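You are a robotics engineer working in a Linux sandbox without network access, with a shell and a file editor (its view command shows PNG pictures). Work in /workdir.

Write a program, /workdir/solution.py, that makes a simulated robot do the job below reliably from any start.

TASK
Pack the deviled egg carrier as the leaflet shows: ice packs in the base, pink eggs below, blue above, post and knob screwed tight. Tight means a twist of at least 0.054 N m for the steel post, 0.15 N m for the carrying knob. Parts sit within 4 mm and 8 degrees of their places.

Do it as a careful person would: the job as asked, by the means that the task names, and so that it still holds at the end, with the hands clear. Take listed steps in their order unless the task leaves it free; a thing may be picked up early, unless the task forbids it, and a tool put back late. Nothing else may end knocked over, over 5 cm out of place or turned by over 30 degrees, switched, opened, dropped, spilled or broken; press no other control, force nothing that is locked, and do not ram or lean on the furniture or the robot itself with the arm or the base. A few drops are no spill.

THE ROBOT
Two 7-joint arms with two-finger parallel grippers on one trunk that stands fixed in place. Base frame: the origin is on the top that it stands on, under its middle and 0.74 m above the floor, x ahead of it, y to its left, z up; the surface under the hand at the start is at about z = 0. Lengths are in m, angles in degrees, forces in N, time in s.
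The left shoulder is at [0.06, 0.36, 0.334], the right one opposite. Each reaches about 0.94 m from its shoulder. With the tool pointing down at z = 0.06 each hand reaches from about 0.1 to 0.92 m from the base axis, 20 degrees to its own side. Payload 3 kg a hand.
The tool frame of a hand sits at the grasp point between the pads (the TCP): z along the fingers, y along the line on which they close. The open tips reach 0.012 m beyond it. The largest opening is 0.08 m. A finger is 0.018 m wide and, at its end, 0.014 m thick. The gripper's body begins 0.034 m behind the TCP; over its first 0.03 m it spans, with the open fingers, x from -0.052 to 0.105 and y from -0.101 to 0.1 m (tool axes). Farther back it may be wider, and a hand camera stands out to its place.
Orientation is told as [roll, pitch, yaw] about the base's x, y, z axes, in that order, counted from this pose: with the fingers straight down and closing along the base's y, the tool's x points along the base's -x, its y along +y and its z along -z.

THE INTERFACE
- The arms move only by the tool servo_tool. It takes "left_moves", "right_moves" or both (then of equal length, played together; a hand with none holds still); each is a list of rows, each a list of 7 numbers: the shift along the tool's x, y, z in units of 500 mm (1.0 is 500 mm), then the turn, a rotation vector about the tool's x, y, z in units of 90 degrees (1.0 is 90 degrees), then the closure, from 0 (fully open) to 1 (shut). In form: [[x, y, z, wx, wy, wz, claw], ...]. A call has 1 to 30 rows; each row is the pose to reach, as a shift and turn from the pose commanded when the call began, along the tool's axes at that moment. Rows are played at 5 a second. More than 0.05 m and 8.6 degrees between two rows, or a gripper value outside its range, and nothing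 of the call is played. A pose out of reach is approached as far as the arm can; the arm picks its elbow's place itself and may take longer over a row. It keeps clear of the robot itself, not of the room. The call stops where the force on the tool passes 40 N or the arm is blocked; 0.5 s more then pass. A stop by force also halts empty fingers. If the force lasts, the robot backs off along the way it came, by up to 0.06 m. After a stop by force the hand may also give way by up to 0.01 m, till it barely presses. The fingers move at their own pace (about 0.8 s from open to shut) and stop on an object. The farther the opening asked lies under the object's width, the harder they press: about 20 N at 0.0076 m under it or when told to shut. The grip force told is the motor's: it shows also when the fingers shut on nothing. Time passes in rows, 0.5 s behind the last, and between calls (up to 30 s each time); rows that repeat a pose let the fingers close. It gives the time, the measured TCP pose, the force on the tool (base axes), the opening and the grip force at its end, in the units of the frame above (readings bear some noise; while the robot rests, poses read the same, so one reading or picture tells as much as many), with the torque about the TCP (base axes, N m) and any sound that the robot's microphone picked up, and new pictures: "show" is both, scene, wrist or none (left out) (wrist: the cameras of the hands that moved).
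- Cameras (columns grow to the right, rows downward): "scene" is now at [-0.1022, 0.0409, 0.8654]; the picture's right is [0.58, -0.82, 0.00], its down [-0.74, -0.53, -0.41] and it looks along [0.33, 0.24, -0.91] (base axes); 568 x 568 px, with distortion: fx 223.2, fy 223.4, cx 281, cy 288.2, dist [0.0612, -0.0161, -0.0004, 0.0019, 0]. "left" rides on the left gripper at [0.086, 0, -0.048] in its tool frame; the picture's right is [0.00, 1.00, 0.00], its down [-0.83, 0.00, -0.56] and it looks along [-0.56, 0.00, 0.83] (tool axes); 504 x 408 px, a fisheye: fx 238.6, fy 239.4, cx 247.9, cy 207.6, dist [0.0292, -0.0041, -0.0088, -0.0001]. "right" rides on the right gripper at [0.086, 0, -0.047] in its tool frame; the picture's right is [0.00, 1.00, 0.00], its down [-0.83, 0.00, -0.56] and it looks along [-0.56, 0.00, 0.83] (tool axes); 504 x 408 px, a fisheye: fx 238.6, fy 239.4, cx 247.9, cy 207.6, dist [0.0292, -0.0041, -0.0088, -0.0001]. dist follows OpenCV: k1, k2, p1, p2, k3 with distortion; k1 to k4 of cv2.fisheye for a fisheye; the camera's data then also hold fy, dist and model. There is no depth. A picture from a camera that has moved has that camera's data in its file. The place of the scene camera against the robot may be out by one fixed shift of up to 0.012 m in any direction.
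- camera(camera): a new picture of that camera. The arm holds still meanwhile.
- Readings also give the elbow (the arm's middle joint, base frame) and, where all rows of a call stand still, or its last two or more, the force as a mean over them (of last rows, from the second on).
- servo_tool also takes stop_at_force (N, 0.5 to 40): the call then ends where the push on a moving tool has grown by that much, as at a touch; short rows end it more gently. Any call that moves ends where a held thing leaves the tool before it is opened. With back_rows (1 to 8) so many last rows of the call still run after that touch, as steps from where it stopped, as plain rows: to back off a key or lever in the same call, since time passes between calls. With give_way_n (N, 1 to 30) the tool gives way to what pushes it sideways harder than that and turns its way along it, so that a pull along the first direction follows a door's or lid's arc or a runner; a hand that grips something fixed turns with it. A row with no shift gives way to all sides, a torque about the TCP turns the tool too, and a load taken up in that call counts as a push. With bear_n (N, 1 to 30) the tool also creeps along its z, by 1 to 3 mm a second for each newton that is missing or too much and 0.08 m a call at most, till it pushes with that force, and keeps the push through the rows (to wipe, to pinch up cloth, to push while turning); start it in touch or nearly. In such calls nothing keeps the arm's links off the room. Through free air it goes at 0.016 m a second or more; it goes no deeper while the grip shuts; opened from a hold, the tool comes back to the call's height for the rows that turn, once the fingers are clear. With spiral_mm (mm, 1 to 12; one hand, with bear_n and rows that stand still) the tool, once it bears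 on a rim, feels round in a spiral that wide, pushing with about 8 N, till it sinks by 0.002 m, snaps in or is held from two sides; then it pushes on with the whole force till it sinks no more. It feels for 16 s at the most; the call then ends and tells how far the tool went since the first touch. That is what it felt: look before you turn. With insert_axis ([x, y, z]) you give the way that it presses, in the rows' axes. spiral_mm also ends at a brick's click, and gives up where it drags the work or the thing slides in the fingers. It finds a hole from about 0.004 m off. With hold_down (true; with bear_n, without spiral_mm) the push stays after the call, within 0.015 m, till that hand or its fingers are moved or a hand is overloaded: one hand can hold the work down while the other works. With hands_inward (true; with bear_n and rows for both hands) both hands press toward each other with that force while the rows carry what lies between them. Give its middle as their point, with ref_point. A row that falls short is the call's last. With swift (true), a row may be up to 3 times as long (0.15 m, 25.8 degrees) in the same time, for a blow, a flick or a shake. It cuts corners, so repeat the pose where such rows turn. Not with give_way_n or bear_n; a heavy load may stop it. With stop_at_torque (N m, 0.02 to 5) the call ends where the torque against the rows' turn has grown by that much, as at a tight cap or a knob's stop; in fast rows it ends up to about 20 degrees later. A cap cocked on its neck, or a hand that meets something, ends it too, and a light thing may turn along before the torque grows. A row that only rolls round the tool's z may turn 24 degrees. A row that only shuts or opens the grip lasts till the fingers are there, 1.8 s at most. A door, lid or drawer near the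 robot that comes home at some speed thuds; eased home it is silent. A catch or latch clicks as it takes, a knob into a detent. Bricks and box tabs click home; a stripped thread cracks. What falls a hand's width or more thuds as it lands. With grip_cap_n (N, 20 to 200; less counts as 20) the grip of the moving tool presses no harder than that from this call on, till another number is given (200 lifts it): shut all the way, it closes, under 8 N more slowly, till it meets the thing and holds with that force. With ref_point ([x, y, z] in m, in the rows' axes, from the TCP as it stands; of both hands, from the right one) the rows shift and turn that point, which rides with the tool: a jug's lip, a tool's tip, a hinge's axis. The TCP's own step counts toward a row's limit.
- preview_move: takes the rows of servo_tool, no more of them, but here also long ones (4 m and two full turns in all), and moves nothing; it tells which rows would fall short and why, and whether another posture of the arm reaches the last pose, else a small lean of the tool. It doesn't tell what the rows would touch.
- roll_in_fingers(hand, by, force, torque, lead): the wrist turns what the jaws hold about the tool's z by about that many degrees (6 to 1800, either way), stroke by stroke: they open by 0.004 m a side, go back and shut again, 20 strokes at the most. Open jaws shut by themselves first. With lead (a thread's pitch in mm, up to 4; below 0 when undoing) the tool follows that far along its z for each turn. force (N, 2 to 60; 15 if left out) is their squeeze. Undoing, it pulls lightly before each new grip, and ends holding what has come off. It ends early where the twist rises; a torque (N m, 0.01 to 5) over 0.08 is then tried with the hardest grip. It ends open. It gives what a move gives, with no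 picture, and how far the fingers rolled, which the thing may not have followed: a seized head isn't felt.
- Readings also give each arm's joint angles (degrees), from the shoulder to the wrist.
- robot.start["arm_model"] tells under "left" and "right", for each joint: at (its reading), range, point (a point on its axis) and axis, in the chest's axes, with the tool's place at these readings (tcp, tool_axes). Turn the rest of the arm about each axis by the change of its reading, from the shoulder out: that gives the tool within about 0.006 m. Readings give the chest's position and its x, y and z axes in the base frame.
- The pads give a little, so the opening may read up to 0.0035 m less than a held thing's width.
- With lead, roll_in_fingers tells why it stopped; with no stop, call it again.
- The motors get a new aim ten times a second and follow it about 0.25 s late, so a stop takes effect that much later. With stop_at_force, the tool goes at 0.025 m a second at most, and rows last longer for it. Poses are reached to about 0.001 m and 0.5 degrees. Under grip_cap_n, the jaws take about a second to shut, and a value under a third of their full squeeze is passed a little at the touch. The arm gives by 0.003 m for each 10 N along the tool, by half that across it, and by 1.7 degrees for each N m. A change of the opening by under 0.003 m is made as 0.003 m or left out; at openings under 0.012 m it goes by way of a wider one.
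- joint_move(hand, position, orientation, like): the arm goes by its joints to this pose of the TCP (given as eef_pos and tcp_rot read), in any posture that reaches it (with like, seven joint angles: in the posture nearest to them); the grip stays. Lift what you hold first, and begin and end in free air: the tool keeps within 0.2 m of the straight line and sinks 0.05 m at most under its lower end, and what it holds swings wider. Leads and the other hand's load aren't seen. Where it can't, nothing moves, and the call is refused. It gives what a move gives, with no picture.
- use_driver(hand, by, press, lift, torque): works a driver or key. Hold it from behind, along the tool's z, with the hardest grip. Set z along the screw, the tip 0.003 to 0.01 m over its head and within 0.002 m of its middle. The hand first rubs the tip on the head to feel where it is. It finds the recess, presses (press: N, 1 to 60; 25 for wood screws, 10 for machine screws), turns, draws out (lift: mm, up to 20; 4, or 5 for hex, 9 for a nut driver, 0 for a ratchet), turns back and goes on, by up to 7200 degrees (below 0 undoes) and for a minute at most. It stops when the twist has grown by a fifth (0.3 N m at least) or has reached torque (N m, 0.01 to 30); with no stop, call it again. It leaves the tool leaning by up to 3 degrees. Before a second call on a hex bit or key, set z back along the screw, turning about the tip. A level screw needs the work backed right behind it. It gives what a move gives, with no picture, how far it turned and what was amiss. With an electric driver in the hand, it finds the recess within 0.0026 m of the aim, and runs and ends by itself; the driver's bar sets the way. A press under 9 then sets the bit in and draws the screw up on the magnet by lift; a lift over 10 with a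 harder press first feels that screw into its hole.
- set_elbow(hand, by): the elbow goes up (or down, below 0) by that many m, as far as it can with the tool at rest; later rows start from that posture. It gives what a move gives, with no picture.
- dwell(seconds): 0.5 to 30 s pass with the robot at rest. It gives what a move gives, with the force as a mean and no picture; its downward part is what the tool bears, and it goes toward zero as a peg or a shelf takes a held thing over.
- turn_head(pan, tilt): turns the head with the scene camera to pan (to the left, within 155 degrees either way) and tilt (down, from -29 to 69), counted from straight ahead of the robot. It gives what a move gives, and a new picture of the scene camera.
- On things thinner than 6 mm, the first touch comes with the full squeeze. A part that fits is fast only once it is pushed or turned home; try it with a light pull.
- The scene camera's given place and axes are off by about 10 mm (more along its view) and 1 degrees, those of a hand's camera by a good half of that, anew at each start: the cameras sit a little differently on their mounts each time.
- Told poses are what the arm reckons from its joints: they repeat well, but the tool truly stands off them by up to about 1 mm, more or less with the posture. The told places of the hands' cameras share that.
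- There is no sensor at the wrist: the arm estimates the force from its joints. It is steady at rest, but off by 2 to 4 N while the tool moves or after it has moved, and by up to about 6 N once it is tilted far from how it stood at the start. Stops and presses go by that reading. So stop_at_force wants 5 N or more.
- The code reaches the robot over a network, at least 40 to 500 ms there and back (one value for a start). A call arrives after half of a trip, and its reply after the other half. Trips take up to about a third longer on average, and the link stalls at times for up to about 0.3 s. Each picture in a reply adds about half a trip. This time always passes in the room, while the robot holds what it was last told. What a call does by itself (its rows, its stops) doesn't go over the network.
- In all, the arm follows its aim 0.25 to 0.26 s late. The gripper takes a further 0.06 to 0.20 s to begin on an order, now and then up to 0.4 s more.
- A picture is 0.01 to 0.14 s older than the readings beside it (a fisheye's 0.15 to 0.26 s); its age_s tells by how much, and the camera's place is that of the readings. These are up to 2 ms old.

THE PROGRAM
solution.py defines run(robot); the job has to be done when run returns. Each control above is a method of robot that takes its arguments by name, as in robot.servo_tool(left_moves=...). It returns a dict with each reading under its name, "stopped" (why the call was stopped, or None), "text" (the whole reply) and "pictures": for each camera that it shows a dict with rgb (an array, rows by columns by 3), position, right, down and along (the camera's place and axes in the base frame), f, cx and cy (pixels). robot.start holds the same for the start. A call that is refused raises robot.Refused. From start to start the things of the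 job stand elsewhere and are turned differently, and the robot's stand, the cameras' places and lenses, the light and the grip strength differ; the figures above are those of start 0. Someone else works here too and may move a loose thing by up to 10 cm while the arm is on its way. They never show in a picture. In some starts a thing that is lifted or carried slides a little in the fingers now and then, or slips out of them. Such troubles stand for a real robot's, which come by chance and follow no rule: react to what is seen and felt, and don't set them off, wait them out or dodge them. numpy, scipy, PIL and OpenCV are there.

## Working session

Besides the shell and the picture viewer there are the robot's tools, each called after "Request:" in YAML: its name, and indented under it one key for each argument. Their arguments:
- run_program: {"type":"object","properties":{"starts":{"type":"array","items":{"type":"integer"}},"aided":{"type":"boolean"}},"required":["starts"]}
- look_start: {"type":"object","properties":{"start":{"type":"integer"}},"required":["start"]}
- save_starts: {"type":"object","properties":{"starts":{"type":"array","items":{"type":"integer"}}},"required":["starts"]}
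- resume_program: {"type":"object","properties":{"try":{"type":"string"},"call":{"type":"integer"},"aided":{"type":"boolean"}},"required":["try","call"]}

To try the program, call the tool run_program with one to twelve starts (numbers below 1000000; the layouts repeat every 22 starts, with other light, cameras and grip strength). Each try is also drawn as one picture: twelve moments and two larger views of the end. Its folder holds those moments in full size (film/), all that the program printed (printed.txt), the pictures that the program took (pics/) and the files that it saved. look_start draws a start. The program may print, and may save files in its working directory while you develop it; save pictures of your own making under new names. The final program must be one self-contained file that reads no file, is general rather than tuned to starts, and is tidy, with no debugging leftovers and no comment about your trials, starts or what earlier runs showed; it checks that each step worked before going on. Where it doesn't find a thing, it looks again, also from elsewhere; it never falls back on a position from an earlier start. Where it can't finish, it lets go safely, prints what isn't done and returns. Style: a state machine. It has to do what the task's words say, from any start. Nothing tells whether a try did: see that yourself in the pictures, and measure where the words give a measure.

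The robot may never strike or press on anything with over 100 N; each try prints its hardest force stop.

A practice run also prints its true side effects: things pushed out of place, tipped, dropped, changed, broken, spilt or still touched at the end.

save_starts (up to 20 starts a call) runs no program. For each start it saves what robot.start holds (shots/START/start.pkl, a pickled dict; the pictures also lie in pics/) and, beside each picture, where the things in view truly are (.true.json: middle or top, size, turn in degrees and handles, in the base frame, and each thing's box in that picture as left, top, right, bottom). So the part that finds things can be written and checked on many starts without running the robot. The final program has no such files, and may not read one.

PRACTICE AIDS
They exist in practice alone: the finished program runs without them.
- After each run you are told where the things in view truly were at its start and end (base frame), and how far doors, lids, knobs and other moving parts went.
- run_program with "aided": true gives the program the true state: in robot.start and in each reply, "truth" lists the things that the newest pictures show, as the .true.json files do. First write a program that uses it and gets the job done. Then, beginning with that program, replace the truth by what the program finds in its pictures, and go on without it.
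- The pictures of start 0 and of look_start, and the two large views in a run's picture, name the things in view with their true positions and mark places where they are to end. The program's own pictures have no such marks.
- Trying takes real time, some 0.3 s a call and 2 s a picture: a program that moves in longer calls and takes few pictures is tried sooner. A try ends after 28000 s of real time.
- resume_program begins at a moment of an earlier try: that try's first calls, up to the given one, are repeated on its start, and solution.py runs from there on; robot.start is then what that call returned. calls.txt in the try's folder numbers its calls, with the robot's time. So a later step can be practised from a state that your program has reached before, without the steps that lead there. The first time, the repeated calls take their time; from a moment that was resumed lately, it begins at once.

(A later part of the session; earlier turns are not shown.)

```bash
cd /workdir && cat src/h_plan.py
```

```text
# ---------------------------------------------------------------------------------------------------------------------
# Planning: which hand takes a thing how, and by way of which spot
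# ---------------------------------------------------------------------------------------------------------------------

HOVER = .075
FINGER_TIP = .012
AWKWARD = 4.5
SMALL_PARTS = (PACK, TRAY, PINK, BLUE, KNOB)


@dataclass(frozen=True, eq=False)
class Grip:
    tool: np.ndarray  # the tool's pose in the thing's frame
    width: float
    cost: float


@dataclass(frozen=True, eq=False)
class Handling:
    grips: list
    play: float            # how much wider than the thing the fingers open to take it
    release: float         # how much wider they open to let it go
    rise: float = .04      # the straight lift that takes it clear


def grips(height, yaws, leans, width, along=0., cost=0.):
    return [Grip(pose(along, 0, height, yaw) @ DOWN @ pose(pitch=lean), width, cost + (lean / 40) ** 2 + (lean < 0) / 2)
            for yaw in yaws for lean in leans]


def egg_grips(yaw):
    width = np.hypot(.0537 * np.sin(np.radians(yaw)), .041 * np.cos(np.radians(yaw)))
    cost = (abs(wrapped(yaw, 90)) / 20) ** 1.5 + .7 * abs(np.sin(np.radians(yaw)))
    return [grip for height, extra in ((.02, 0), (.023, .6))
            for grip in grips(height, [yaw], (0, 15, 30, 45, 55, -15), width, cost=cost + extra)]


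def pack_grips(along, roll):
    """Grips beside the middle, where a finger clears the base's boss. A rolled hand keeps off a leaflet's stand."""
    rolled = pose(z=.017, roll=roll) @ pose(z=-.017)
    return [Grip(rolled @ grip.tool, grip.width, grip.cost + (roll / 12) ** 2)
            for grip in grips(.022, (0, 180), (0, 15, -15), .0293, along)]


ALL_ROUND = range(0, 360, 15)
# The hubs of trays and cover are eight-sided: held by two flats, they cannot creep round in the fingers.
CORNERS = np.arange(0, 360, 45)
FLATS = CORNERS + 22.5
EGG_HANDLING = Handling([grip for yaw in ALL_ROUND for grip in egg_grips(yaw)], .013, .007)
HANDLING = {
    BASE: Handling(grips(.025, (80, 90, 100, 260, 270, 280), (0, 10, 20, -10), .024), .012, .011, .045),
    PACK: Handling([grip for along in (-.026, .026) for roll in (0, 10, -10, 14, -14) for grip in pack_grips(along, roll)],
                   .012, .005),
    TRAY: Handling(grips(.04, FLATS, (0, 12, 24, -12), .02) + grips(.04, CORNERS, (0, 12, 24), .0215, cost=2), .02, .012),
    PINK: EGG_HANDLING,
    BLUE: EGG_HANDLING,
    POST: Handling(grips(.099, ALL_ROUND, (0, 15, 30, 45, -15), .0113), .022, .018, .05),
    COVER: Handling(grips(.1065, FLATS, (0,), .0313) + grips(.1085, FLATS, (12, -12), .0313, cost=1)
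                    + grips(.1065, CORNERS, (0,), .0338, cost=4), .02, .016),
    KNOB: Handling(grips(.025, ALL_ROUND, (0, 12, 24, -12), .0367), .018, .014),
}
# Shut fingers on an ice pack's top, best side by side along it; and the ways in which they may slide it.
ON_PACK = PACK.tiers[0][2] + FINGER_TIP
FINGERTIPS = Handling([grip for yaw in ALL_ROUND[::2]
                       for grip in grips(ON_PACK, [yaw], (0, 20, 35), 0., cost=np.cos(np.radians(yaw)) ** 2)], 0., 0.)
DRAGS = [(pose(yaw=yaw) @ (length, 0, 0, 0))[:3] for length in (.015, .03, .045) for yaw in ALL_ROUND[::2]]


@dataclass(frozen=True, eq=False)
class Goal:
    frames: list           # poses, all as good, at which a thing may be let go
    rise: float = .04      # from how far above it is lowered
    inside: tuple = ()     # things into which the fingers reach
    square: tuple = ()     # the tool's axes that have to be square to the thing's upright


@dataclass(frozen=True, eq=False)
class Landing:
    """A tool pose at a thing, with the postures before and after: drawn back empty, and raised with the load."""
    tool: np.ndarray
    hover: np.ndarray
    raised: np.ndarray
    cost: float


@dataclass(frozen=True, eq=False)
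class Plan:
    hand: str
    thing: Thing
    grip: Grip
    goal: Goal
    take: Landing
    put: Landing
    cost: float


def load_balls(kind, in_tool):
    """Small balls spread through a held thing, in the tool's frame."""
    points = []
    for half_x, half_y, top, corner in kind.tiers:
        steps = [np.linspace(-half, half, 2 * int(half / .03) + 3) for half in (half_x - .003, half_y - .003)]
        grid = np.array(list(itertools.product(*steps, np.linspace(.004, top - .003, int(top / .04) + 2))))
        points.append(grid[plan_distance(grid, np.array([0, 0, 0, half_x, half_y, corner]))[0] < 0])
    points = carried(in_tool, np.vstack(points))
    return np.column_stack([points, np.full(len(points), .0035)])


def like_turns(kind):
    """Turns that leave a kind of thing as it was."""
    return [SAME, HALF_TURN] if kind.turns else [pose(yaw=yaw) for yaw in ALL_ROUND[::2]]


def carrier_box(frame, grown=0.):
    """The room that the carrier takes while it is packed."""
    return box(frame, .079 + grown, .071 + grown, .105, .004 + grown)


def rim_of(base):
    """The walls and the boss of the base, between which the fingers can reach for an ice pack."""
    half_x, half_y, top, _ = BASE.tiers[0]
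    walls = [box(base.frame @ pose(yaw=yaw) @ pose(out - .0015), .0015, wide, top)
             for yaw, (out, wide) in zip(range(0, 360, 90), [(half_x, half_y), (half_y, half_x)] * 2)]
    return walls + [box(base.frame, .008, .008, top, .008)]


def unease(hand, places):
    """How far places on the table lie outside the ring in which an arm works well with the tool upright."""
    reach = np.linalg.norm(np.asarray(places)[..., :2] - SHOULDER[hand][:2], axis=-1)
    return (.36 - reach).clip(0) + (reach - .68).clip(0)


def landings(space, tool, rise, estimate):
    """A few unlike ways for the arm to land at a tool pose."""
    found, options = [], space.free_postures(tool)
    least = strain(postures(space.hand, tool)).min()
    for _ in range(8):
        if not len(options) or len(found) > 2:
            break
        joints, unlike = options[0], 10
        ends = [nearest_posture(space.hand, end, joints, 45) for end in (tool @ pose(z=-HOVER), shifted(tool, (0, 0, rise)))]
        if all(end is not None for end in ends):
            gap = space.arm_gap(link_frames(space.hand, [joints, *ends])).min()
            if gap > 0:
                found.append(Landing(tool, *ends, estimate + strain([joints, *ends]).max() - least + max(0., 1 - gap / .02)))
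                unlike = 60
        options = options[np.abs(options - joints).max(1) > unlike]
    return found


@dataclass(eq=False)
class Take:
    """One way to take a thing up. The arm's postures are only worked out once they are wanted."""
    space: Space
    grip: Grip
    tool: np.ndarray
    rise: float
    estimate: float

    @cached_property
    def landings(self):
        return landings(self.space, self.tool, self.rise, self.estimate)


def easiest(takes):
    """The way to take a thing that costs least once the arm's postures are worked out, and that cost."""
    best = None, np.inf
    for take in takes:
        if take.estimate < best[1] - .2:
            best = min([best] + [(take, landing.cost) for landing in take.landings], key=lambda each: each[1])
    return best


class Planner:
    def __init__(self, table, parked):
        self.table, self.parked = table, parked
        self.shunned = []  # hands and tool poses at which something went wrong

    def space(self, hand, without=(), extra=(), **options):
        return Space(hand, self.table.walls, [*self.table.boxes(without), *extra], self.parked[OTHER[hand]], **options)

    def loaded_space(self, hand, thing, in_tool, opening):
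        return self.space(hand, self.riders(thing), opening=opening, load=load_balls(thing.kind, in_tool),
                          load_up=in_tool[:3, 2])

    def riders(self, thing):
        return self.table.stack if thing in self.table.stack else [thing]

    def estimates(self, space, tools, openings, rise):
        """For tool poses, a lower bound of the cost of landing there: infinite where hand or reach forbid it."""
        tracks = np.stack([tools @ pose(z=-back) for back in (0, .02, .045, HOVER)]
                          + [shifted(tools, (0, 0, rise * share)) for share in (.4, 1)], 1)
        shapes = np.array([hand_shape(opening) for opening in openings])[:, None]
        costs = np.full(len(tools), np.inf)
        for i in np.flatnonzero(space.tool_gap(tracks[:, :1], shapes)[:, 0] > 0):
            options = postures(space.hand, tools[i])
            if len(options) and (gap := space.tool_gap(tracks[i], shapes[i]).min()) > 0:
                setbacks = sum(hand == space.hand and apart(tool, tools[i]) < .02 and turn_between(tool, tools[i]) < 25
                               for hand, tool in self.shunned)
                to_trunk = ball_gap(placed_balls(tracks[i], shapes[i]), TRUNK_BALLS).min()
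                costs[i] = (strain(options).min() + 2 * max(0., 1 - gap / .007) ** 2
                            + 20 * max(0., 1 - to_trunk / .03) ** 2 + 2 * setbacks ** 2)
        return costs

    def takes(self, thing, extra=(), without=(), handling=None):
        """The ways to take a thing up, the likeliest first."""
        handling, found = handling or HANDLING[thing.kind], []
        tools = np.array([thing.frame @ grip.tool for grip in handling.grips])
        openings = [grip.width + handling.play for grip in handling.grips]
        if thing.kind is PACK:
            extra, without = [*extra, *rim_of(self.table.base)], [*without, self.table.base]
        for hand in HANDS:
            space = self.space(hand, [*self.riders(thing), *without], extra)
            costs = self.estimates(space, tools, openings, handling.rise)
            found += [Take(space, grip, tool, handling.rise, cost + grip.cost)
                      for cost, grip, tool in zip(costs, handling.grips, tools) if cost < np.inf]
        return sorted(found, key=lambda take: take.estimate)

    def direct(self, thing, goal, takes, joints=None, limit=np.inf):
        """The cheapest plan to bring a thing to a goal in one grip. Given the arms' joints, the routes are checked.

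        The search works out a take, then a tool pose at the goal, then the routes, always where the cost is least.
        """
        spaces = {hand: self.space(hand, [*self.riders(thing), *goal.inside]) for hand in HANDS}
        order, routes = itertools.count(), 0
        queue = [(take.estimate, next(order), take) for take in takes
                 if all(abs(take.grip.tool[2, axis]) < .01 for axis in goal.square)]
        while queue and queue[0][0] < limit and routes < 6 and next(order) < 2500:
            item = heapq.heappop(queue)[2]
            if isinstance(item, Plan):
                if joints is None or self.has_routes(item, joints[item.hand]):
                    return item
                routes += 1
            elif isinstance(item, Take):
                tools = np.array(goal.frames) @ item.grip.tool
                openings = [item.grip.width + HANDLING[thing.kind].release] * len(tools)
                costs = self.estimates(spaces[item.space.hand], tools, openings, goal.rise) if item.landings else ()
                for cost, tool in sorted(zip(costs, tools), key=lambda each: each[0])[:4]:
                    heapq.heappush(queue, (item.landings[0].cost + cost, next(order), (item, tool, cost)))
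            else:
                take, tool, cost = item
                for up, down in itertools.product(take.landings, landings(spaces[take.space.hand], tool, goal.rise, cost)):
                    change = np.abs(up.raised - down.raised)
                    if change[:6].max() < 130:
                        plan = Plan(take.space.hand, thing, take.grip, goal, up, down, up.cost + down.cost + change.max() / 300)
                        heapq.heappush(queue, (plan.cost, next(order), plan))
        return None

    def has_routes(self, plan, joints):
        empty = self.space(plan.hand, opening=plan.grip.width + HANDLING[plan.thing.kind].play)
        loaded = self.loaded_space(plan.hand, plan.thing, np.linalg.inv(plan.grip.tool), plan.grip.width)
        return bool(loaded.route(plan.take.raised, plan.put.raised) and empty.route(joints, plan.take.hover))

    def free_spots(self, thing, hands, kept_free):
        """Poses on the bare table where a thing has room, within easy reach of some hands; the best first."""
        boxes = np.array(ROBOT_FEET + self.table.boxes([thing]) + list(kept_free))
        places = table_grid(np.arange(.1, self.table.walls[0] - .12, .015), np.arange(-.3, self.table.walls[1] - .08, .015))
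        places, spots = places.reshape(-1, 3), []
        for yaw in (0, 45, 90, 135) if thing.kind.turns else (0,):
            underside = load_balls(thing.kind, pose(yaw=yaw))
            underside = underside[underside[:, 2] == underside[:, 2].min()]
            gaps = box_gap(np.pad(places, ((0, 0), (0, 1)))[:, None] + underside, boxes)
            costs = 15 * sum(unease(hand, places) for hand in hands) - 25 * gaps + np.linalg.norm(places - thing.frame[:3, 3], axis=1)
            costs[gaps < .01] = np.inf
            for _ in range(6):
                best = np.argmin(costs)
                if costs[best] < np.inf:
                    spots.append((costs[best], pose(*places[best], yaw)))
                    costs[np.linalg.norm(places - places[best], axis=1) < .05] = np.inf
        return [frame for _, frame in sorted(spots, key=lambda spot: spot[0])]

    def by_way_of_spot(self, thing, goal, takes, joints, kept_free, limit=np.inf):
        """The plan that sets a thing down on a spot from which it gets to its goal well, or None."""
        take = easiest(takes)[0]
        if not take or thing.kind in (BASE, POST):
            return None
        hands = {take.space.hand, min(HANDS, key=lambda hand: unease(hand, goal.frames[0][:3, 3]))}
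        best, lying, found = None, thing.frame, 0
        for spot in self.free_spots(thing, hands, kept_free)[:16]:
            first = self.direct(thing, Goal([spot @ turn for turn in like_turns(thing.kind)]), takes, joints, limit - 1)
            if first:
                thing.frame = spot
                second = self.direct(thing, goal, self.takes(thing), limit=limit - first.cost)
                thing.frame = lying
                if second:
                    best, limit, found = first, first.cost + second.cost, found + 1
            if found > 1:
                break
        return best

    def setting_aside(self, thing, place, joints, kept_free=()):
        """The plan that takes a thing to a spot from which it can later be brought to the carrier's place, or None."""
        above = Goal([shifted(place, (0, 0, .11))])
        return self.by_way_of_spot(thing, above, self.takes(thing), joints, [carrier_box(place, .05), *kept_free])

    def unblocking(self, thing, joints, limit):
        """The plan that sets aside a small part which keeps the hands from taking a thing more cheaply, or None."""
        small = [other for other in self.table.loose if other.kind in SMALL_PARTS and other is not thing]
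        take, cost = easiest(self.takes(thing, without=small))
        if cost >= limit:
            return None
        lane = box(level(take.tool @ pose(z=-.1)), .17, .13, .1)
        opening = take.grip.width + HANDLING[thing.kind].play
        for blocker in small:
            space = self.space(take.space.hand, [thing] + [other for other in small if other is not blocker])
            estimate = self.estimates(space, take.tool[None], [opening], take.rise)[0]
            if estimate == np.inf or not landings(space, take.tool, take.rise, estimate):
                plan = self.setting_aside(blocker, self.table.base.frame, joints, [lane])
                if plan:
                    return plan
        return None

    def roomier(self, pack):
        """Poses to which an ice pack can slide, and at which the fingers get round it; the best first."""
        lying, found, base = pack.frame, [], self.table.base
        shape, boxes = load_balls(PACK, SAME), np.array(ROBOT_FEET + rim_of(base) + self.table.boxes([pack, base]))
        for by in DRAGS:
            gaps = box_gap(placed_balls(between(lying, shifted(lying, by), (0, .3, .6, 1)), shape), boxes)
            if gaps.min() > min(gaps[0], .004) - .0005:
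                pack.frame = shifted(lying, by)
                found.append((easiest(self.takes(pack))[1] + 30 * np.linalg.norm(by), pack.frame))
        pack.frame = lying
        return [frame for cost, frame in sorted(found, key=lambda each: each[0])[:4] if cost < np.inf]

    def dragging(self, pack, places, joints):
        """The plan that slides an ice pack under the fingertips to the first of some poses that it can, or None."""
        tips = self.takes(pack, handling=FINGERTIPS)
        inside = self.table.stack[:1] if apart(pack.frame, self.table.base.frame) < .07 else ()
        return first_of(self.direct(pack, Goal([place], inside=inside), tips, joints) for place in places)

    def upright_over(self, thing, height, opening):
        """The hand and the landing that set the tool upright at some height in a packed part, with room to turn it."""
        yaws = FLATS if thing.kind is TRAY else ALL_ROUND
        tools, found = np.array([thing.frame @ pose(z=height, yaw=yaw) @ DOWN for yaw in yaws]), []
        for hand in HANDS:
            space = self.space(hand, [thing, self.table.base])
            for tool, cost in zip(tools, self.estimates(space, tools, [opening] * len(tools), HOVER)):
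                for landing in landings(space, tool, HOVER, cost) if cost < np.inf else ():
                    off_middle = abs(landing.hover[6] - (JOINT_LOW[6] + JOINT_HIGH[6]) / 2)
                    found.append((landing.cost + off_middle / 60 + 30 * unease(hand, tool[:3, 3]), hand, landing))
        if not found:
            raise Trouble(f'no hand gets at the {thing.kind.name} from above')
        return min(found, key=lambda each: each[0])[1:]

    def toward(self, things, goal, joints):
        """The next move that brings one of some like things to a goal or nearer to it, or None."""
        takes = {thing: self.takes(thing) for thing in things}
        at_hand = sorted((thing for thing in things if takes[thing]), key=lambda thing: takes[thing][0].estimate)
        best, kept_free = None, [carrier_box(self.table.base.frame, .03)]
        for thing in at_hand:
            best = self.direct(thing, goal, takes[thing], joints, best.cost - .5 if best else np.inf) or best
        for thing in at_hand if not best or best.cost > AWKWARD else ():
            first = self.by_way_of_spot(thing, goal, takes[thing], joints, kept_free, best.cost if best else np.inf)
            if first:
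                best = first
                break
        for thing in things if not best or best.take.cost > AWKWARD else ():
            first = self.unblocking(thing, joints, best.take.cost - 1.5 if best else np.inf)
            if first:
                return first
        return best
```

```bash
cd /workdir && cat src/i_steps.py src/j_work.py
```

```text
# ---------------------------------------------------------------------------------------------------------------------
# The leaflet's steps, and where on the table to do them
# ---------------------------------------------------------------------------------------------------------------------

@dataclass(frozen=True, eq=False)
class Step:
    name: str
    kind: Kind
    guide: int          # the part of the stack, counted from the base, on which its seats are given
    seats: tuple        # the poses on that part at which it may be at home
    drop: np.ndarray    # its pose, from the seat, when it is let go
    rise: float         # from how far above that it is lowered
    slack: float        # how far short of that it may stop and still be let go
    square: tuple = ()  # the tool's axes that have to be square to its upright


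def egg_steps(kind, tray):
    return [Step(kind.name, kind, tray, (pose(x, y, .003),), pose(z=.003), .045, .004)
            for x, y in itertools.product((.039, -.039), (.036, -.036))]


LOWER_TRAY, UPPER_TRAY, LID = 3, 9, 14
PACK_STEP = Step('ice pack', PACK, 0, (pose(0, .034, .006), pose(0, -.034, .006, 180)),
                 pose(0, .0018, .0039, roll=15), .05, .007, (1,))
STEPS = [PACK_STEP, PACK_STEP,
         Step('lower tray', TRAY, 0, (pose(z=.028),), SAME, .045, .009),
         *egg_steps(PINK, LOWER_TRAY),
         Step('post', POST, LOWER_TRAY, (pose(z=-.008),), pose(z=.004), .062, .005),
         Step('upper tray', TRAY, 0, (pose(z=.07),), pose(z=.002), .09, .064),
         *egg_steps(BLUE, UPPER_TRAY),
         Step('cover', COVER, 0, (pose(z=.024),), SAME, .135, .013),
         Step('knob', KNOB, LID, (pose(z=.107),), pose(z=.008), .035, .005, (0, 1))]


TOLERANCE = .004
# How far a part may be from its seat: sideways, in height, turned and tilted. Ice packs are pressed home later,
# and the upper tray is turned square later.
LEEWAY = {PACK: (.012, .016, 10, 30), TRAY: (TOLERANCE, TOLERANCE, 180, 4), COVER: (TOLERANCE, TOLERANCE, 8, 4),
          PINK: (TOLERANCE, TOLERANCE, 8, 8), BLUE: (TOLERANCE, TOLERANCE, 8, 8)}


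def next_step(table):
    return STEPS[len(table.stack) - 1] if 0 < len(table.stack) <= len(STEPS) else None


def free_seats(step, table):
    seats = [table.stack[step.guide].frame @ seat for seat in step.seats]
    return [seat for seat in seats if not any(thing.kind is PACK is step.kind and apart(thing.frame, seat) < .02 for thing in table.stack)]


def nearest_seat(thing, step, table):
    return min(free_seats(step, table), key=lambda seat: apart(seat, thing.frame))


def astray(thing, table):
    """Whether a loose thing lies on the carrier or on another part."""
    return apart(thing.frame, table.base.frame) < .07 or thing.frame[2, 3] > table.level_at(thing.frame) + .008


def sits(thing, step, table, strict):
    """Whether a thing lies on its seat; if strict, with a quarter of the leeway to spare."""
    off = np.linalg.inv(nearest_seat(thing, step, table)) @ thing.frame
    errors = np.hypot(*off[:2, 3]), abs(off[2, 3]), abs(wrapped(yaw_of(off), 180)), tilt_of(off)
    return thing.kind in LEEWAY and bool(np.all(errors < np.multiply(LEEWAY[thing.kind], .75 if strict else 1)))


def goal_of(step, table):
    frames = [seat @ step.drop @ turn for seat in free_seats(step, table) for turn in like_turns(step.kind)]
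    return Goal(frames, step.rise, table.stack[:1] if step.kind is PACK else (), step.square)


def room_at(frames, boxes):
    """How far the carrier would stand from any of some boxes, at each of some poses."""
    points = carried(frames, table_grid(np.linspace(-.079, .079, 9), np.linspace(-.071, .071, 9)).reshape(-1, 3))
    return plan_distance(points[:, :, None], np.array(boxes))[0].min((1, 2))


def work_places(table):
    """Poses at which the arms can pack the carrier with the tool upright, once small things are cleared; best first."""
    base = table.base.frame
    places = table_grid(np.arange(.15, table.walls[0] - .25, .01), np.arange(-.2, table.walls[1] - .2, .01)).reshape(-1, 3)
    places = np.vstack([base[:3, 3], places[np.linalg.norm(places - base[:3, 3], axis=1) < .25]])
    frames = np.tile(pose(yaw=90 * round(yaw_of(base) / 90)), (len(places), 1, 1))
    frames[0], frames[1:, :3, 3] = base, places[1:]
    uneasy = np.array([unease(hand, places) for hand in HANDS])
    costs = np.linalg.norm(places - places[0], axis=1) + 40 * uneasy.min(0)
    costs[1:] += 1
    near = [each for each in table.clutter if np.hypot(*(each[:2] - base[:2, 3])) < .4]
    room = room_at(frames, ROBOT_FEET + table.stands + near)
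    costs[room < np.where(np.arange(len(room)), .035, .025)] = np.inf
    for thing in table.loose:
        room = room_at(frames, boxes_of(thing.kind, thing.frame))
        room[0] += .02 * (room[0] > -.008)
        if thing.kind in SMALL_PARTS:
            costs += (room < .006) * (3. if thing.kind is TRAY else .7) + 10 * (.025 - room).clip(0, .019)
        else:
            costs[room < (.004 if thing.kind is BOARD else .05)] = np.inf
        far = np.array([[np.linalg.norm((thing.frame[:3, 3] - SHOULDER[hand])[:2]) > .74] for hand in HANDS])
        costs += .5 * np.maximum(far, (uneasy / .06).clip(0, 1)).min(0)
    return [frames[i] for i in np.argsort(costs)[:30] if costs[i] < np.inf]


def making_room(planner, joints):
    """The next move that gets the base to a good place to work at, or None if there is nothing to gain.

    Things that lie on that place, or that the packed carrier would shut in, are set aside first.
    """
    table = planner.table
    for place in work_places(table)[::6]:
        room, moved = [carrier_box(place)], apart(place, table.base.frame) > 0
        for thing in [thing for thing in table.loose if thing.kind in SMALL_PARTS]:
            gap = room_at(place[None], boxes_of(thing.kind, thing.frame))[0]
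            in_the_way = moved and gap < .006
            if in_the_way or (gap < .06 and easiest(planner.takes(thing, room))[1] > 3):
                plan = planner.setting_aside(thing, place, joints)
                if plan:
                    return plan
                if in_the_way:
                    break
        else:
            if not moved:
                return None
            plan = planner.direct(table.base, Goal([place, place @ HALF_TURN], .045), planner.takes(table.base), joints)
            if plan:
                return plan
    return None


def moves_for(step, goal, planner, joints):
    """Plans that get a step on, or None for each kind that does not; the most wanted first."""
    table, things = planner.table, planner.table.lying(step.kind)
    strays = [thing for thing in things if astray(thing, table)]
    for pack in strays if step.kind is PACK else ():
        way = (nearest_seat(pack, step, table) - pack.frame)[:3, 3] * (1, 1, 0)
        slid = Thing(PACK, shifted(pack.frame, way))
        if np.linalg.norm(way) < .03 and sits(slid, step, table, strict=True):
            yield planner.dragging(pack, [slid.frame], joints)
    if strays:
        yield planner.toward(strays, goal, joints)
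    if step.kind is PACK:
        yield from (planner.dragging(pack, planner.roomier(pack), joints) for pack in strays)
    if len(table.stack) == LOWER_TRAY:
        yield making_room(planner, joints)
    yield planner.toward([thing for thing in things if thing not in strays], goal, joints)
    if step.kind is PACK:
        yield from (planner.dragging(pack, planner.roomier(pack), joints) for pack in things if pack not in strays)
        yield making_room(planner, joints)


def next_move(planner, joints):
    """The next move of the job, and the step that it completes, if any."""
    step = next_step(planner.table)
    goal = goal_of(step, planner.table)
    plan = first_of(moves_for(step, goal, planner, joints))
    return plan, step if plan and plan.goal is goal else None


# ---------------------------------------------------------------------------------------------------------------------
# Going about, looking and handling
# ---------------------------------------------------------------------------------------------------------------------

PARKING = {'left': (.42, .33, .6), 'right': (.42, -.5, .6)}
# The survey's views: x, share of the way across an arm's strip of the table, turn, lean and distance of the camera.
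SURVEY = ((.2, 1, 0, 32, .4), (.42, 1, -70, 15, .36), (.36, .5, -150, 15, .4),
          (.2, 0, -60, 30, .38), (.42, 0, 70, 15, .36), (.5, .5, 0, 0, .36))
# Changes to a view that is out of reach, the least first: x, y, turn, lean, distance.
VIEW_CHANGES = np.array(sorted(itertools.product((0, .05, .1), (0, -.05, -.1), (0, 25, -25, 50, -50), (0, -12, 12), (0, .05)),
                               key=lambda change: np.abs(change) @ (20, 20, 1 / 25, 1 / 12, 20)))
EGG_SQUEEZES = (.003, .003, .003, .004, .005)
SEATED = .0018
IN_HAND = np.array([.003, .0015, .003, .005, .06, .04])
TIPS = [pose(pitch=pitch) for pitch in (0, 4, -4)]
ROUND_ABOUT = [radius * np.array([np.cos(turn), np.sin(turn), 0]) for radius, phase in ((.0011, 0), (.0022, 30))
               for turn in np.radians(np.array([0, 180, 60, 240, 120, 300]) + phase)]


@dataclass(frozen=True)
class Sway:
    """How a part that has caught on an edge is moved about till it drops."""
    sizes: tuple   # along its length, across it, and turned
    cycles: tuple  # how often each of these goes to and fro in one round
    force: float


SWAYS = {PACK: Sway((.0022, .0012, 0), (1, 4, 0), 7), TRAY: Sway((.002, .002, 1.5), (3, 4, 2), 3),
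         COVER: Sway((.0004, .0004, 2.5), (4, 5, 1), 3)}


class Worker:
    """The skills that the steps of the job are made of."""

    def __init__(self, robot):
        self.rig = Rig(robot)
        self.table = self.planner = None
        self.parked = {}
        self.plan = self.taken_at = None  # the move at hand, and where its thing was gripped while that is held
        self.rounds = 0

    # Going about -----------------------------------------------------------------------------------------------------

    def free_space(self, hand, blanket=False):
        """The room for an empty hand. Under a blanket, all of the table counts as taken."""
        walls = self.table.walls
        boxes = [box(pose(.45, .3), .35, 1.2, .14), box(pose(walls[0] - .1, .3), .1, 1.2, .14, slope=STAND_SLOPE)]
        return Space(hand, walls, self.table.boxes() + (boxes if blanket or not self.table.stack else []),
                     self.rig.joints(OTHER[hand]), self.rig.opening(hand))

    def loaded_space(self):
        plan = self.plan
        return self.planner.loaded_space(plan.hand, plan.thing, np.linalg.inv(plan.grip.tool), plan.grip.width)

    def travel(self, hand, joints, space):
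        if np.abs(self.rig.joints(hand) - joints).max() < 2:
            return
        way = space.low_route(self.rig.joints(hand), joints)
        if way is None:
            raise Setback(f'the {hand} arm finds no free way')
        for stop in way:
            self.rig.swing(hand, stop)

    def park(self, hand):
        if np.abs(self.rig.joints(hand) - self.parked[hand]).max() > 8:
            self.travel(hand, self.parked[hand], self.free_space(hand))

    def reach(self, hand, joints, opening):
        self.park(OTHER[hand])
        if abs(self.rig.opening(hand) - opening) > .002:
            self.rig.set_opening(hand, opening)
        self.travel(hand, joints, self.free_space(hand))

    # Looking ---------------------------------------------------------------------------------------------------------

    def view_from(self, space, target, heading, lean, distance, changes=VIEW_CHANGES):
        """A view of a point from about that side, in a list; or none if the arm does not get there."""
        rig, hand = self.rig, space.hand
        for dx, dy, more_turn, more_lean, farther in changes:
            tool = rig.aim(hand, target + (dx, dy, 0), heading + more_turn, lean + more_lean, distance + farther)
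            options = space.free_postures(tool, .01) if space.tool_gap(tool[None])[0] > .01 else []
            options = [joints for joints in options if strain(joints) < 1.6]
            if options:
                with contextlib.suppress(Setback):
                    self.travel(hand, min(options, key=lambda each: strain(each) + np.abs(each - rig.joints(hand)).max() / 200), space)
                    return [rig.look(hand)]
        return []

    def look_round(self):
        """Views of the whole table from above. Each round takes them from other sides."""
        views, (shift, swerve) = [], ((0, 0), (-.05, 60), (.05, -60))[self.rounds % 3]
        self.rounds += 1
        for hand, near, far, side in (('left', .2, self.table.walls[1] - .22, 1), ('right', .1, -.24, -1)):
            self.park(OTHER[hand])
            space = self.free_space(hand, blanket=True)
            for x, share, turn, lean, distance in SURVEY:
                target = np.array([x + shift, near + share * (far - near), 0])
                heading = np.degrees(np.arctan2(*(target - SHOULDER[hand])[1::-1])) + side * turn + swerve
                views += self.view_from(space, target, heading, lean, distance)
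        return views

    def circle(self, hand, frame, lean=-18, distance=.3, count=2):
        """Close views of a box-like thing from beyond its corners, opposite ones first."""
        self.park(OTHER[hand])
        if self.rig.opening(hand) < .06:
            self.rig.set_opening(hand, .07)
        space, views = self.free_space(hand), []
        facing = yaw_of(self.rig.tool(hand) @ DOWN)
        heading = facing + wrapped(yaw_of(frame) + 45 - facing, 90)
        changes = VIEW_CHANGES[~VIEW_CHANGES[:, :2].any(1)] * (1, 1, .4, .6, 1)
        for turn in (0, 180, 90, 270):
            if len(views) < count:
                views += self.view_from(space, frame[:3, 3] + (0, 0, .03), heading + turn, lean, distance, changes)
        return views

    def look_for(self, thing, views, doubt=FLAT, turns=(SAME,)):
        """Takes note of where some views show a thing, and gives the change from where it was thought to be."""
        frame = sighted(thing, views, self.table, doubt, turns=turns)
        if frame is None:
            raise Trouble(f'the {thing.kind.name} is not where it was')
        return self.table.note(thing, frame)

    def in_hand(self, view):
        """The held thing's pose in the tool's frame, or None if a view does not show it there.

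        The grip tells that pose better than the camera does, least of all a height, so only a clear slip counts.
        """
        plan, tool, kind = self.plan, self.rig.tool(self.plan.hand), self.plan.thing.kind
        gripped = tool @ np.linalg.inv(plan.grip.tool)
        self.table.note(plan.thing, gripped)
        pivot = pose(*plan.grip.tool[:3, 3], yaw_of(plan.grip.tool @ pose(yaw=90)) - 90)
        doubt = IN_HAND * (1, 1, 1, 1, 1, 1 if kind.turns else .001)
        turns = TIPS if kind in (TRAY, COVER) else [SAME]
        held = sighted(plan.thing, [view], self.table, doubt, pivot, turns)
        if held is not None and abs((np.linalg.inv(gripped @ pivot) @ held @ pivot)[2, 3]) < .005:
            held = sighted(plan.thing, [view], self.table, doubt * (1, 1, .1, 1, 1, 1), pivot, turns)
        if held is None:
            return None
        slipped = np.linalg.norm(((held - gripped) @ pivot)[:3, 3]) > .003 or turn_between(held, gripped) > 3.2
        return np.linalg.inv(tool) @ (held if slipped and kind is not POST else gripped)

    # Handling --------------------------------------------------------------------------------------------------------

    def feel_to(self, hand, tool):
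        """Moves the tool to a pose or till it touches something, and gives how far it stayed from that pose.

        The arm's own friction can pass for a touch, so a stop only counts once a further try gets no nearer.
        """
        left = np.linalg.norm((self.rig.tool(hand) - tool)[:3, 3])
        for attempt in range(4):
            near = between(tool, self.rig.tool(hand), [min(1., .006 / max(left, 1e-6))])[0]
            stopped = self.rig.slide(hand, [near, tool], step=(.015, .0021), stop_at_force=TOUCH)
            left, before = np.linalg.norm((self.rig.tool(hand) - tool)[:3, 3]), left
            if not stopped or left < .002 or (attempt and left > before - .001):
                break
        return left

    def approach(self, hand, tool):
        self.rig.glide(hand, tool @ pose(z=-.035))
        if self.feel_to(hand, tool) > .004:
            raise (Trouble if self.rig.state['stopped'] else Setback)('the fingers did not get down to the grip')

    def grip(self, hand, thing, width):
        """Closes the fingers: firmly on a hard thing, and on an egg only till they press lightly."""
        if thing.kind in EGGS:
            held = any(self.pinch(hand, width - squeeze) for squeeze in EGG_SQUEEZES)
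        else:
            self.rig.set_opening(hand, 0.)
            held = abs(self.rig.opening(hand) - width) < .004
        if not held:
            raise Trouble(f'the fingers did not close on the {thing.kind.name}')

    def pinch(self, hand, opening):
        """Closes the fingers in one go from free air and lets them come to rest. Tells if they press on something."""
        rig = self.rig
        if rig.opening(hand) < opening + .008:
            rig.set_opening(hand, opening + .013)
        rig.set_opening(hand, opening)
        readings = [rig.opening(hand)]
        while len(readings) < 3 or (np.ptp(readings[-3:]) > .0005 and len(readings) < 9):
            rig.call('dwell', seconds=.5)
            readings.append(rig.opening(hand))
        rig.asked[hand] = min(opening, rig.opening(hand) + .0005)
        return rig.opening(hand) < opening + .0008 and rig.pinching(hand)

    def check_hold(self):
        rig, plan = self.rig, self.plan
        if plan.thing.kind in EGGS:
            held = rig.pinching(plan.hand) or self.in_hand(rig.look(plan.hand)) is not None
        else:
            held = abs(rig.opening(plan.hand) - plan.grip.width) < .004
        if not held:
            self.taken_at = None
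            raise Trouble(f'the {plan.thing.kind.name} has slipped out of the fingers')

    def lift(self, height):
        top = shifted(self.rig.tool(self.plan.hand), (0, 0, height))
        for _ in range(2):
            stopped = self.rig.slide(self.plan.hand, [top], step=.01)
            self.check_hold()
            if not stopped:
                return
        raise Trouble(f'the lift was stopped: {stopped}')

    def lower(self, tool, rise, slack):
        """Lowers the held thing till the tool is at a pose.

        A close-fitting thing that catches is tried round about, and then as if it had tipped in the fingers.
        """
        rig, hand, thing = self.rig, self.plan.hand, self.plan.thing
        fitted = thing.kind not in (*EGGS, PACK)
        for tip in TIPS if fitted else [SAME]:
            here = rig.tool(hand)
            rig.slide(hand, [shifted(here, (0, 0, max(tool[2, 3] + rise - here[2, 3], 0))), shifted(tool @ tip, (0, 0, rise))])
            for offset in [np.zeros(3)] + ROUND_ABOUT * fitted:
                if offset.any():
                    above = shifted(rig.tool(hand), (0, 0, .004))
                    rig.slide(hand, [above, shifted(tool @ tip, offset + (0, 0, above[2, 3] - tool[2, 3]))])
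                self.feel_to(hand, shifted(tool @ tip, offset - (0, 0, .003 * fitted)))
                if rig.tool(hand)[2, 3] - tool[2, 3] < slack:
                    return
                self.check_hold()
        raise Trouble(f'the {thing.kind.name} does not go down into its place')

    def slot_in(self, tool, frame, rise, slack):
        """Lowers an ice pack to a pose between its tight brackets, which then settle its place.

        Its long end goes down first and is pushed against its bracket; then the pack is levelled and its lower edge
        pushed against the inner brackets. The light base gives way to what is too much.
        """
        length = frame[:3, 0] * -np.sign(self.plan.grip.tool[0, 3])
        inward = np.append(frame[:2, 2], 0) / np.hypot(*frame[:2, 2])
        end = frame[:3, 3] + PACK.tiers[0][0] * length
        dip = np.eye(4)
        dip[:3, :3] = Rotation.from_rotvec(np.cross((0, 0, 1), length) * np.radians(4)).as_matrix()
        dipped = shifted(dip @ shifted(tool, -end), end + (0, 0, .0012))
        self.lower(shifted(dipped, -.003 * length), rise, slack)
        way = [shifted(dipped, .0035 * length), shifted(tool, .0028 * length + (0, 0, .0008)),
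               shifted(tool, .0028 * length + .0038 * inward + (0, 0, .0008))]
        self.rig.slide(self.plan.hand, [stop for stop in way for _ in range(3)], step=.002, stop_at_force=2 * TOUCH)

    def work_in(self, hand, kind, frame, height):
        """Bears down on a part at a pose and sways it ever more, till it drops. Tells if the tool came down to a height."""
        rig, middle, sway = self.rig, self.rig.tool(hand), SWAYS[kind]
        phases = np.linspace(0, 2 * np.pi, 28)[1:, None] * sway.cycles
        for scale in (1, 2, 3.2):
            middle[2, 3] = rig.tool(hand)[2, 3]
            pivot = pose(*middle[:3, 3], yaw_of(frame))
            way = [pivot @ pose(x, y, 0, yaw) @ np.linalg.inv(pivot) @ middle
                   for x, y, yaw in scale * np.sin(phases) * sway.sizes]
            rig.slide(hand, way + [middle] * 2, bear_n=sway.force, insert_axis=(-middle[2, :3]).tolist())
            if rig.tool(hand)[2, 3] - height < SEATED:
                return True
        return False

    def turn(self, hand, degrees, **options):
        """Turns what the fingers hold clockwise about the tool's axis."""
        self.rig.slide(hand, [self.rig.tool(hand) @ pose(yaw=degrees)], **options)

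    def let_go(self, hand, opening):
        self.rig.set_opening(hand, opening)
        self.taken_at = None
        tool = self.rig.tool(hand)
        self.rig.slide(hand, [tool @ pose(z=-.03)], step=.01)
        self.rig.glide(hand, tool @ pose(z=-HOVER))

    def put_back(self):
        """Sets the held thing down where it was taken."""
        rig, plan, tool = self.rig, self.plan, self.taken_at
        hand, handling = plan.hand, HANDLING[plan.thing.kind]
        self.check_hold()
        for landing in (plan.put, plan.take):
            here, clear = rig.tool(hand), tool_at(hand, landing.raised)
            if apart(here, clear) < .02 and here[2, 3] < clear[2, 3] - .005:
                rig.slide(hand, [shifted(here, (0, 0, clear[2, 3] - here[2, 3]))], step=.01)
        self.travel(hand, plan.take.raised, self.loaded_space())
        self.lower(tool, handling.rise, .008)
        self.table.note(plan.thing, tool @ np.linalg.inv(plan.grip.tool))
        self.let_go(hand, plan.grip.width + handling.release)

    def draw_back(self):
        """Opens and raises a hand that is down among the things."""
        rig = self.rig
        for hand in HANDS:
            if self.free_space(hand).tool_gap(rig.tool(hand)[None])[0] < TRAVEL_MARGIN:
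                rig.set_opening(hand, rig.opening(hand) + .01)
                rig.slide(hand, [rig.tool(hand) @ pose(z=-.04)], stop_at_force=2 * TOUCH)
```

```bash
cd /workdir && cat src/k_job.py
```

```text
# ---------------------------------------------------------------------------------------------------------------------
# The state machine
# ---------------------------------------------------------------------------------------------------------------------

TRIES = 7
MOVES = 24
THREAD_PITCH_MM = 1.25
SQUARE = 1.5
SKEWS = [pose(yaw=yaw) for yaw in (0, 7, -7, 14, -14)]


@dataclass(frozen=True)
class Thread:
    turns: int    # full turns after which it must have come home
    stop: float   # the twist in N m at which the running-in ends
    extra: float  # the further turn that makes it tight


THREADS = {POST: Thread(8, .1, 30), KNOB: Thread(12, .2, 60)}


class Packer(Worker):
    """Each state is a method that returns the next state. Trouble in any of them leads to a recovery."""

    def __init__(self, robot):
        super().__init__(robot)
        self.step = None
        self.tuned = False
        self.failures = self.moves = 0  # since the job last got on

    def run(self):
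        state = self.get_bearings
        while state:
            try:
                state = state()
            except Trouble as trouble:
                self.say(f'trouble in {state.__name__}: {trouble}')
                state = self.after_trouble(state, trouble)

    def after_trouble(self, state, trouble):
        self.failures += 1
        if state in (self.take, self.drag, self.put):
            landing = self.plan.put if state == self.put else self.plan.take
            self.planner.shunned.append((self.plan.hand, landing.tool))
        if state == self.give_up:
            return None
        if self.failures >= TRIES or not self.planner:
            return self.give_up
        return self.retry if isinstance(trouble, Setback) and self.tuned and self.failures % 2 else self.recover

    def say(self, words):
        print(f'{self.rig.state["time"]:5.0f} s  {words}')

    def got_on(self, words):
        self.say(words)
        self.failures = self.moves = 0
        self.planner.shunned.clear()

    def pack(self, thing, step):
        seat = nearest_seat(thing, step, self.table)
        skew = wrapped(yaw_of(thing.frame) - yaw_of(seat), 180) if len(self.table.stack) == UPPER_TRAY else 0
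        thing.frame = seat @ pose(yaw=skew)
        self.table.loose.remove(thing)
        self.table.stack.append(thing)
        self.got_on(f'{step.name} is in place')

    # Finding ---------------------------------------------------------------------------------------------------------

    def get_bearings(self):
        """Finds the walls, before any arm moves."""
        rig = self.rig
        views = [rig.view_of(hand, rig.state['pictures'][hand]) for hand in HANDS]
        for pan in (None, 35, 0, 65):
            if pan is not None:
                views.append(rig.view_of('scene', rig.call('turn_head', pan=pan, tilt=60)['pictures']['scene']))
            learn_wood(views)
            walls = find_walls(views)
            if walls is not None:
                break
        else:
            raise Trouble('the walls are not to be seen')
        self.table = Table(walls - .012)
        for hand in HANDS:
            self.parked[hand] = Space(hand, self.table.walls, []).free_postures(pose(*PARKING[hand]) @ DOWN, .01)[0]
        self.planner = Planner(self.table, self.parked)
        return self.survey

    def survey(self):
        """Looks over the table with both hand cameras, and again from other sides while a part is missing."""
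        table, views = self.table, []
        for _ in range(2):
            views += self.look_round()
            if not self.tuned:
                self.tune(views)
            missing = take_stock(views, table)
            if not missing:
                break
            self.say('not found: ' + ', '.join(kind.name for kind in missing))
        if BASE in missing:
            raise Trouble('the base is not to be found')
        return self.choose

    def tune(self, views):
        """Learns how the hand cameras sit: from the survey's views, then also from close ones of base and trays."""
        table = self.table
        calibrate(views, shared_details(views))
        learn_wood(views)
        walls = find_walls(views)
        table.walls = table.walls if walls is None else walls
        take_stock(views, table)
        if table.stack:
            things = [table.base, *table.lying(TRAY)]
            for hand in HANDS[::-1]:
                nearest = min(things, key=lambda thing: abs(np.hypot(*(thing.frame[:3, 3] - SHOULDER[hand])[:2]) - .45))
                views = views + self.circle(hand, nearest.frame, lean=0, distance=.22, count=3)
            calibrate(views, shared_details(views), things)
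            self.tuned = True

    def choose(self):
        """Picks what is to be done next."""
        table, step = self.table, next_step(self.table)
        self.moves += 1
        if self.moves > MOVES:
            return self.give_up
        if table.stack[-1].kind in THREADS and not table.stack[-1].home:
            return self.screw
        if not step:
            return self.finish
        for thing in table.lying(step.kind):
            if sits(thing, step, table, strict=self.failures < 2):
                self.pack(thing, step)
                return self.choose
        if step.kind is COVER and not table.stack[UPPER_TRAY].home:
            return self.square_up
        self.plan, self.step = next_move(self.planner, {hand: self.rig.joints(hand) for hand in HANDS})
        if self.plan is None:
            raise Trouble(f'no way is found to bring the {step.name} to its place')
        if self.step and step.kind is TRAY and any(thing.kind is PACK and not thing.home for thing in table.stack):
            return self.press
        return self.take if self.plan.grip.width else self.drag

    # Moving a thing --------------------------------------------------------------------------------------------------

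    def take(self):
        """Looks at the thing from close by, then grips and lifts it."""
        rig, table, plan = self.rig, self.table, self.plan
        hand, thing, handling = plan.hand, plan.thing, HANDLING[plan.thing.kind]
        self.reach(hand, plan.take.hover, plan.grip.width + handling.play)
        seen = min(table.lying(BLOCK), key=lambda block: apart(block.frame, thing.frame)) if thing.kind is POST else thing
        change = self.look_for(seen, [rig.look(hand)], FLAT if tilt_of(seen.frame) < 1 else FREE / 4)
        if seen is not thing:
            table.note(thing, change @ thing.frame)
        tool = change @ plan.take.tool
        if apart(tool, plan.take.tool) > .006 or turn_between(tool, plan.take.tool) > 12:
            return self.choose
        self.approach(hand, tool)
        self.grip(hand, thing, plan.grip.width)
        self.taken_at = tool
        self.lift(self.step.rise if self.step and astray(thing, table) else handling.rise)
        return self.put

    def put(self):
        """Carries the thing to its goal, aims by one picture of both, lowers it and lets go."""
        rig, table, plan, step = self.rig, self.table, self.plan, self.step
        hand, thing, space = plan.hand, plan.thing, self.loaded_space()
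        self.travel(hand, self.viewpoint(space), space)
        self.check_hold()
        view, planned = rig.look(hand), np.linalg.inv(plan.grip.tool)
        in_tool, aim = self.in_hand(view), plan.put.tool @ planned
        if step:
            aim = self.look_for_guide(view) @ aim
        self.travel(hand, plan.put.raised, space)
        tool = aim @ np.linalg.inv(planned if in_tool is None else in_tool)
        if not step:
            self.lower(tool, plan.goal.rise, .006)
        elif step.kind is PACK:
            self.slot_in(tool, aim, step.rise, step.slack)
        else:
            self.lower(tool, step.rise, step.slack)
            self.settle(tool, aim)
        table.note(thing, aim)
        self.let_go(hand, plan.grip.width + HANDLING[thing.kind].release)
        if step:
            return self.check
        table.note(thing, level(aim, 0.))
        self.look_for(thing, [rig.look(hand)])
        self.say(f'{thing.kind.name} is set down elsewhere')
        return self.choose

    def drag(self):
        """Slides an ice pack along under shut fingers that bear on its top."""
        rig, plan = self.rig, self.plan
        hand, pack = plan.hand, plan.thing
        self.reach(hand, plan.take.hover, 0.)
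        tool = self.look_for(pack, [rig.look(hand)]) @ plan.take.tool
        rig.glide(hand, tool @ pose(z=-.03))
        self.feel_to(hand, tool @ pose(z=.003))
        start = rig.tool(hand)
        end = shifted(start, (plan.put.tool - plan.take.tool)[:3, 3])
        rig.slide(hand, [start] * 4 + [end] * 2, step=.002, bear_n=TOUCH, insert_axis=(-start[2, :3]).tolist())
        self.table.note(pack, shifted(pack.frame, (rig.tool(hand) - tool)[:3, 3]))
        self.let_go(hand, 0.)
        self.look_for(pack, [rig.look(hand)])
        self.say('ice pack is slid along')
        return self.choose

    def settle(self, tool, frame):
        """Brings a lowered part to rest on its seat before it is let go."""
        hand, kind = self.plan.hand, self.step.kind
        if len(self.table.stack) == LOWER_TRAY:
            self.work_in(hand, TRAY, frame, tool[2, 3])
        elif kind is COVER and self.rig.tool(hand)[2, 3] - tool[2, 3] > SEATED:
            if not self.work_in(hand, COVER, frame, tool[2, 3] + .002):
                raise Trouble('the cover stays on the rim of the base')
        elif kind is KNOB:
            self.turn(hand, 90, bear_n=5)

    def viewpoint(self, space):
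        """The posture from which the hand's camera sees the goal: over it, or drawn back if the load would hide it."""
        plan = self.plan
        if self.step and plan.thing.kind in (TRAY, COVER):
            over = tool_at(plan.hand, plan.put.raised)
            for back, up in itertools.product((.11, .08, .05), (.02, .06)):
                tool = shifted(over, pose(yaw=yaw_of(over))[:3, :3] @ (-back, 0, up))
                joints = nearest_posture(plan.hand, tool, plan.put.raised)
                if joints is not None and space.gap(joints) > .01:
                    return joints
        return plan.put.raised

    def look_for_guide(self, view):
        """How the part that the held thing goes on has moved. A view past a broad load only half counts."""
        guide = self.table.stack[self.step.guide]
        was = guide.frame
        if self.step.kind is COVER and sighted(guide, [view], self.table) is None:
            return SAME
        self.look_for(guide, [view])
        if self.step.kind in (TRAY, COVER) and apart(was, guide.frame) < .004 and turn_between(was, guide.frame) < 2.5:
            self.table.note(guide, between(was, guide.frame, [.5])[0])
        return guide.frame @ np.linalg.inv(was)

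    def check(self):
        """Looks whether the thing that was let go sits in its place: a broad or doubtful one from further sides too."""
        table, step, thing, hand = self.table, self.step, self.plan.thing, self.plan.hand
        if thing.kind in (POST, COVER, KNOB):
            self.pack(thing, step)
            return self.choose
        views = [self.rig.look(hand)]
        if thing.kind is TRAY or not (self.look_at_seat(views) and sits(thing, step, table, strict=True)):
            if not self.look_at_seat(views + self.circle(hand, table.base.frame, *(5, .22) * (thing.kind in EGGS))):
                raise Trouble(f'the {step.name} is not seen in its place')
        if not sits(thing, step, table, strict=self.failures < 2):
            raise Setback(f'the {step.name} does not sit right')
        return self.choose

    def look_at_seat(self, views):
        """Takes note of how the thing that was let go lies on the carrier. Tells if it is seen."""
        table, step, thing = self.table, self.step, self.plan.thing
        thing.frame = nearest_seat(thing, step, table)
        thing.frame = self.look_for(table.stack[step.guide], views) @ thing.frame
        doubt = FREE / ((4, 4, 4, 1, 1, 4) if thing.kind in EGGS else 4)
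        seen = sighted(thing, views, table, doubt, turns=SKEWS if thing.kind is TRAY else [SAME],
                       least=.7 if len(views) == 1 else .35)
        if seen is not None:
            thing.frame = seen
        return seen is not None

    # Work on the carrier ---------------------------------------------------------------------------------------------

    def press(self):
        """Feels with shut fingers whether an ice pack is down between its brackets, and works it in."""
        pack = next(thing for thing in self.table.stack if thing.kind is PACK and not thing.home)
        hand, landing = self.planner.upright_over(pack, ON_PACK, 0.)
        self.reach(hand, landing.hover, 0.)
        tool = self.look_for(self.table.base, [self.rig.look(hand)]) @ landing.tool
        self.rig.glide(hand, tool @ pose(z=-.025))
        self.feel_to(hand, tool @ pose(z=.002))
        down = self.rig.tool(hand)[2, 3] - tool[2, 3] < SEATED / 2
        pack.home = down or self.work_in(hand, PACK, pack.frame, tool[2, 3])
        self.let_go(hand, 0.)
        if not pack.home:
            raise Setback('an ice pack stays caught on an edge')
        return self.choose

    def square_up(self):
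        """Looks how the upper tray lies over the base, and turns it square so that the cover goes over both."""
        table, tray, grip = self.table, self.table.stack[UPPER_TRAY], HANDLING[TRAY].grips[0]
        opening = grip.width + HANDLING[TRAY].release
        hand, landing = self.planner.upright_over(tray, grip.tool[2, 3] + .004, opening)
        views = self.circle(hand, table.base.frame)
        change = self.look_for(table.base, views, turns=SKEWS[:3])
        seen = sighted(tray, views, table, turns=SKEWS)
        if seen is None:
            raise Trouble('the upper tray is not seen')
        table.note(tray, pose(*tray.frame[:3, 3], yaw_of(seen)), alone=True)
        skew = wrapped(yaw_of(seen) - yaw_of(table.base.frame), 180)
        tray.home = abs(skew) < SQUARE * (1 + self.moves / 6)
        if not tray.home:
            self.reach(hand, landing.hover, opening)
            self.approach(hand, change @ landing.tool)
            self.grip(hand, tray, grip.width)
            self.turn(hand, skew)
            self.let_go(hand, opening)
            table.note(tray, tray.frame @ pose(yaw=-skew), alone=True)
        return self.choose

    def screw(self):
        """Runs the post or the knob in till it stops at once when tried again, then turns it tight."""
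        rig, table, thing = self.rig, self.table, self.table.stack[-1]
        thread, handling = THREADS[thing.kind], HANDLING[thing.kind]
        grip = handling.grips[0]
        opening = grip.width + handling.play
        hand, landing = self.planner.upright_over(thing, grip.tool[2, 3] + .004, opening)
        self.reach(hand, landing.hover, opening)
        guide = table.stack[STEPS[len(table.stack) - 2].guide]
        tool = self.look_for(guide, [rig.look(hand)]) @ landing.tool
        self.approach(hand, tool)
        rig.set_opening(hand, 0.)
        if abs(rig.opening(hand) - grip.width) > .004:
            table.stack.remove(thing)
            raise Trouble(f'the {thing.kind.name} does not stand on its thread')
        turned = 0.
        while turned < 360 * thread.turns:
            reply = rig.call('roll_in_fingers', hand=hand, by=720, force=15, torque=thread.stop, lead=THREAD_PITCH_MM)
            turned += max(reply['fingers rolled'], 90)
            tool[:3, 3] = rig.tool(hand)[:3, 3]
            rig.set_opening(hand, opening)
            rig.swing(hand, nearest_posture(hand, tool, landing.hover, 180))
            if reply['stopped'] and reply['fingers rolled'] < 30:
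                break
        else:
            raise Trouble(f'the {thing.kind.name} does not come home')
        self.grip(hand, thing, grip.width)
        self.turn(hand, thread.extra, bear_n=8)
        self.let_go(hand, opening)
        thing.home = True
        self.got_on(f'{thing.kind.name} is tight')
        self.look_for(guide, [rig.look(hand)], turns=SKEWS)
        return self.choose

    # Ending ----------------------------------------------------------------------------------------------------------

    def finish(self):
        """Looks whether the knob has come down on the cover, and takes the hands away."""
        table, knob = self.table, self.table.stack[-1]
        views = self.circle(min(HANDS, key=lambda hand: self.rig.tool(hand)[2, 3]), table.base.frame)
        self.look_for(table.base, views, turns=SKEWS)
        seen = sighted(knob, views, table, FREE / 4)
        if seen is None or seen[2, 3] > knob.frame[2, 3] + TOLERANCE:
            knob.home = False
            raise Setback('the knob is not seen down on the cover')
        for hand in HANDS:
            self.park(hand)
        self.say('the carrier is packed')

    def retry(self):
        """Puts back what is held and draws the hands clear."""
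        if self.taken_at is not None:
            self.put_back()
        self.draw_back()
        return self.choose

    def recover(self):
        """The same, but then looks at the table afresh."""
        self.retry()
        for tray in self.table.stack[UPPER_TRAY:UPPER_TRAY + 1]:
            tray.home = False
        return self.survey

    def give_up(self):
        stack = self.table.stack if self.table else []
        undone = [f'tightening the {thing.kind.name}' for thing in stack if thing.kind in THREADS and not thing.home]
        self.say('not done: ' + ', '.join(undone + [step.name for step in STEPS[max(len(stack) - 1, 0):]]))
        if self.planner:
            self.retry()
            for hand in HANDS:
                self.park(hand)


def run(robot):
    Packer(robot).run()
```

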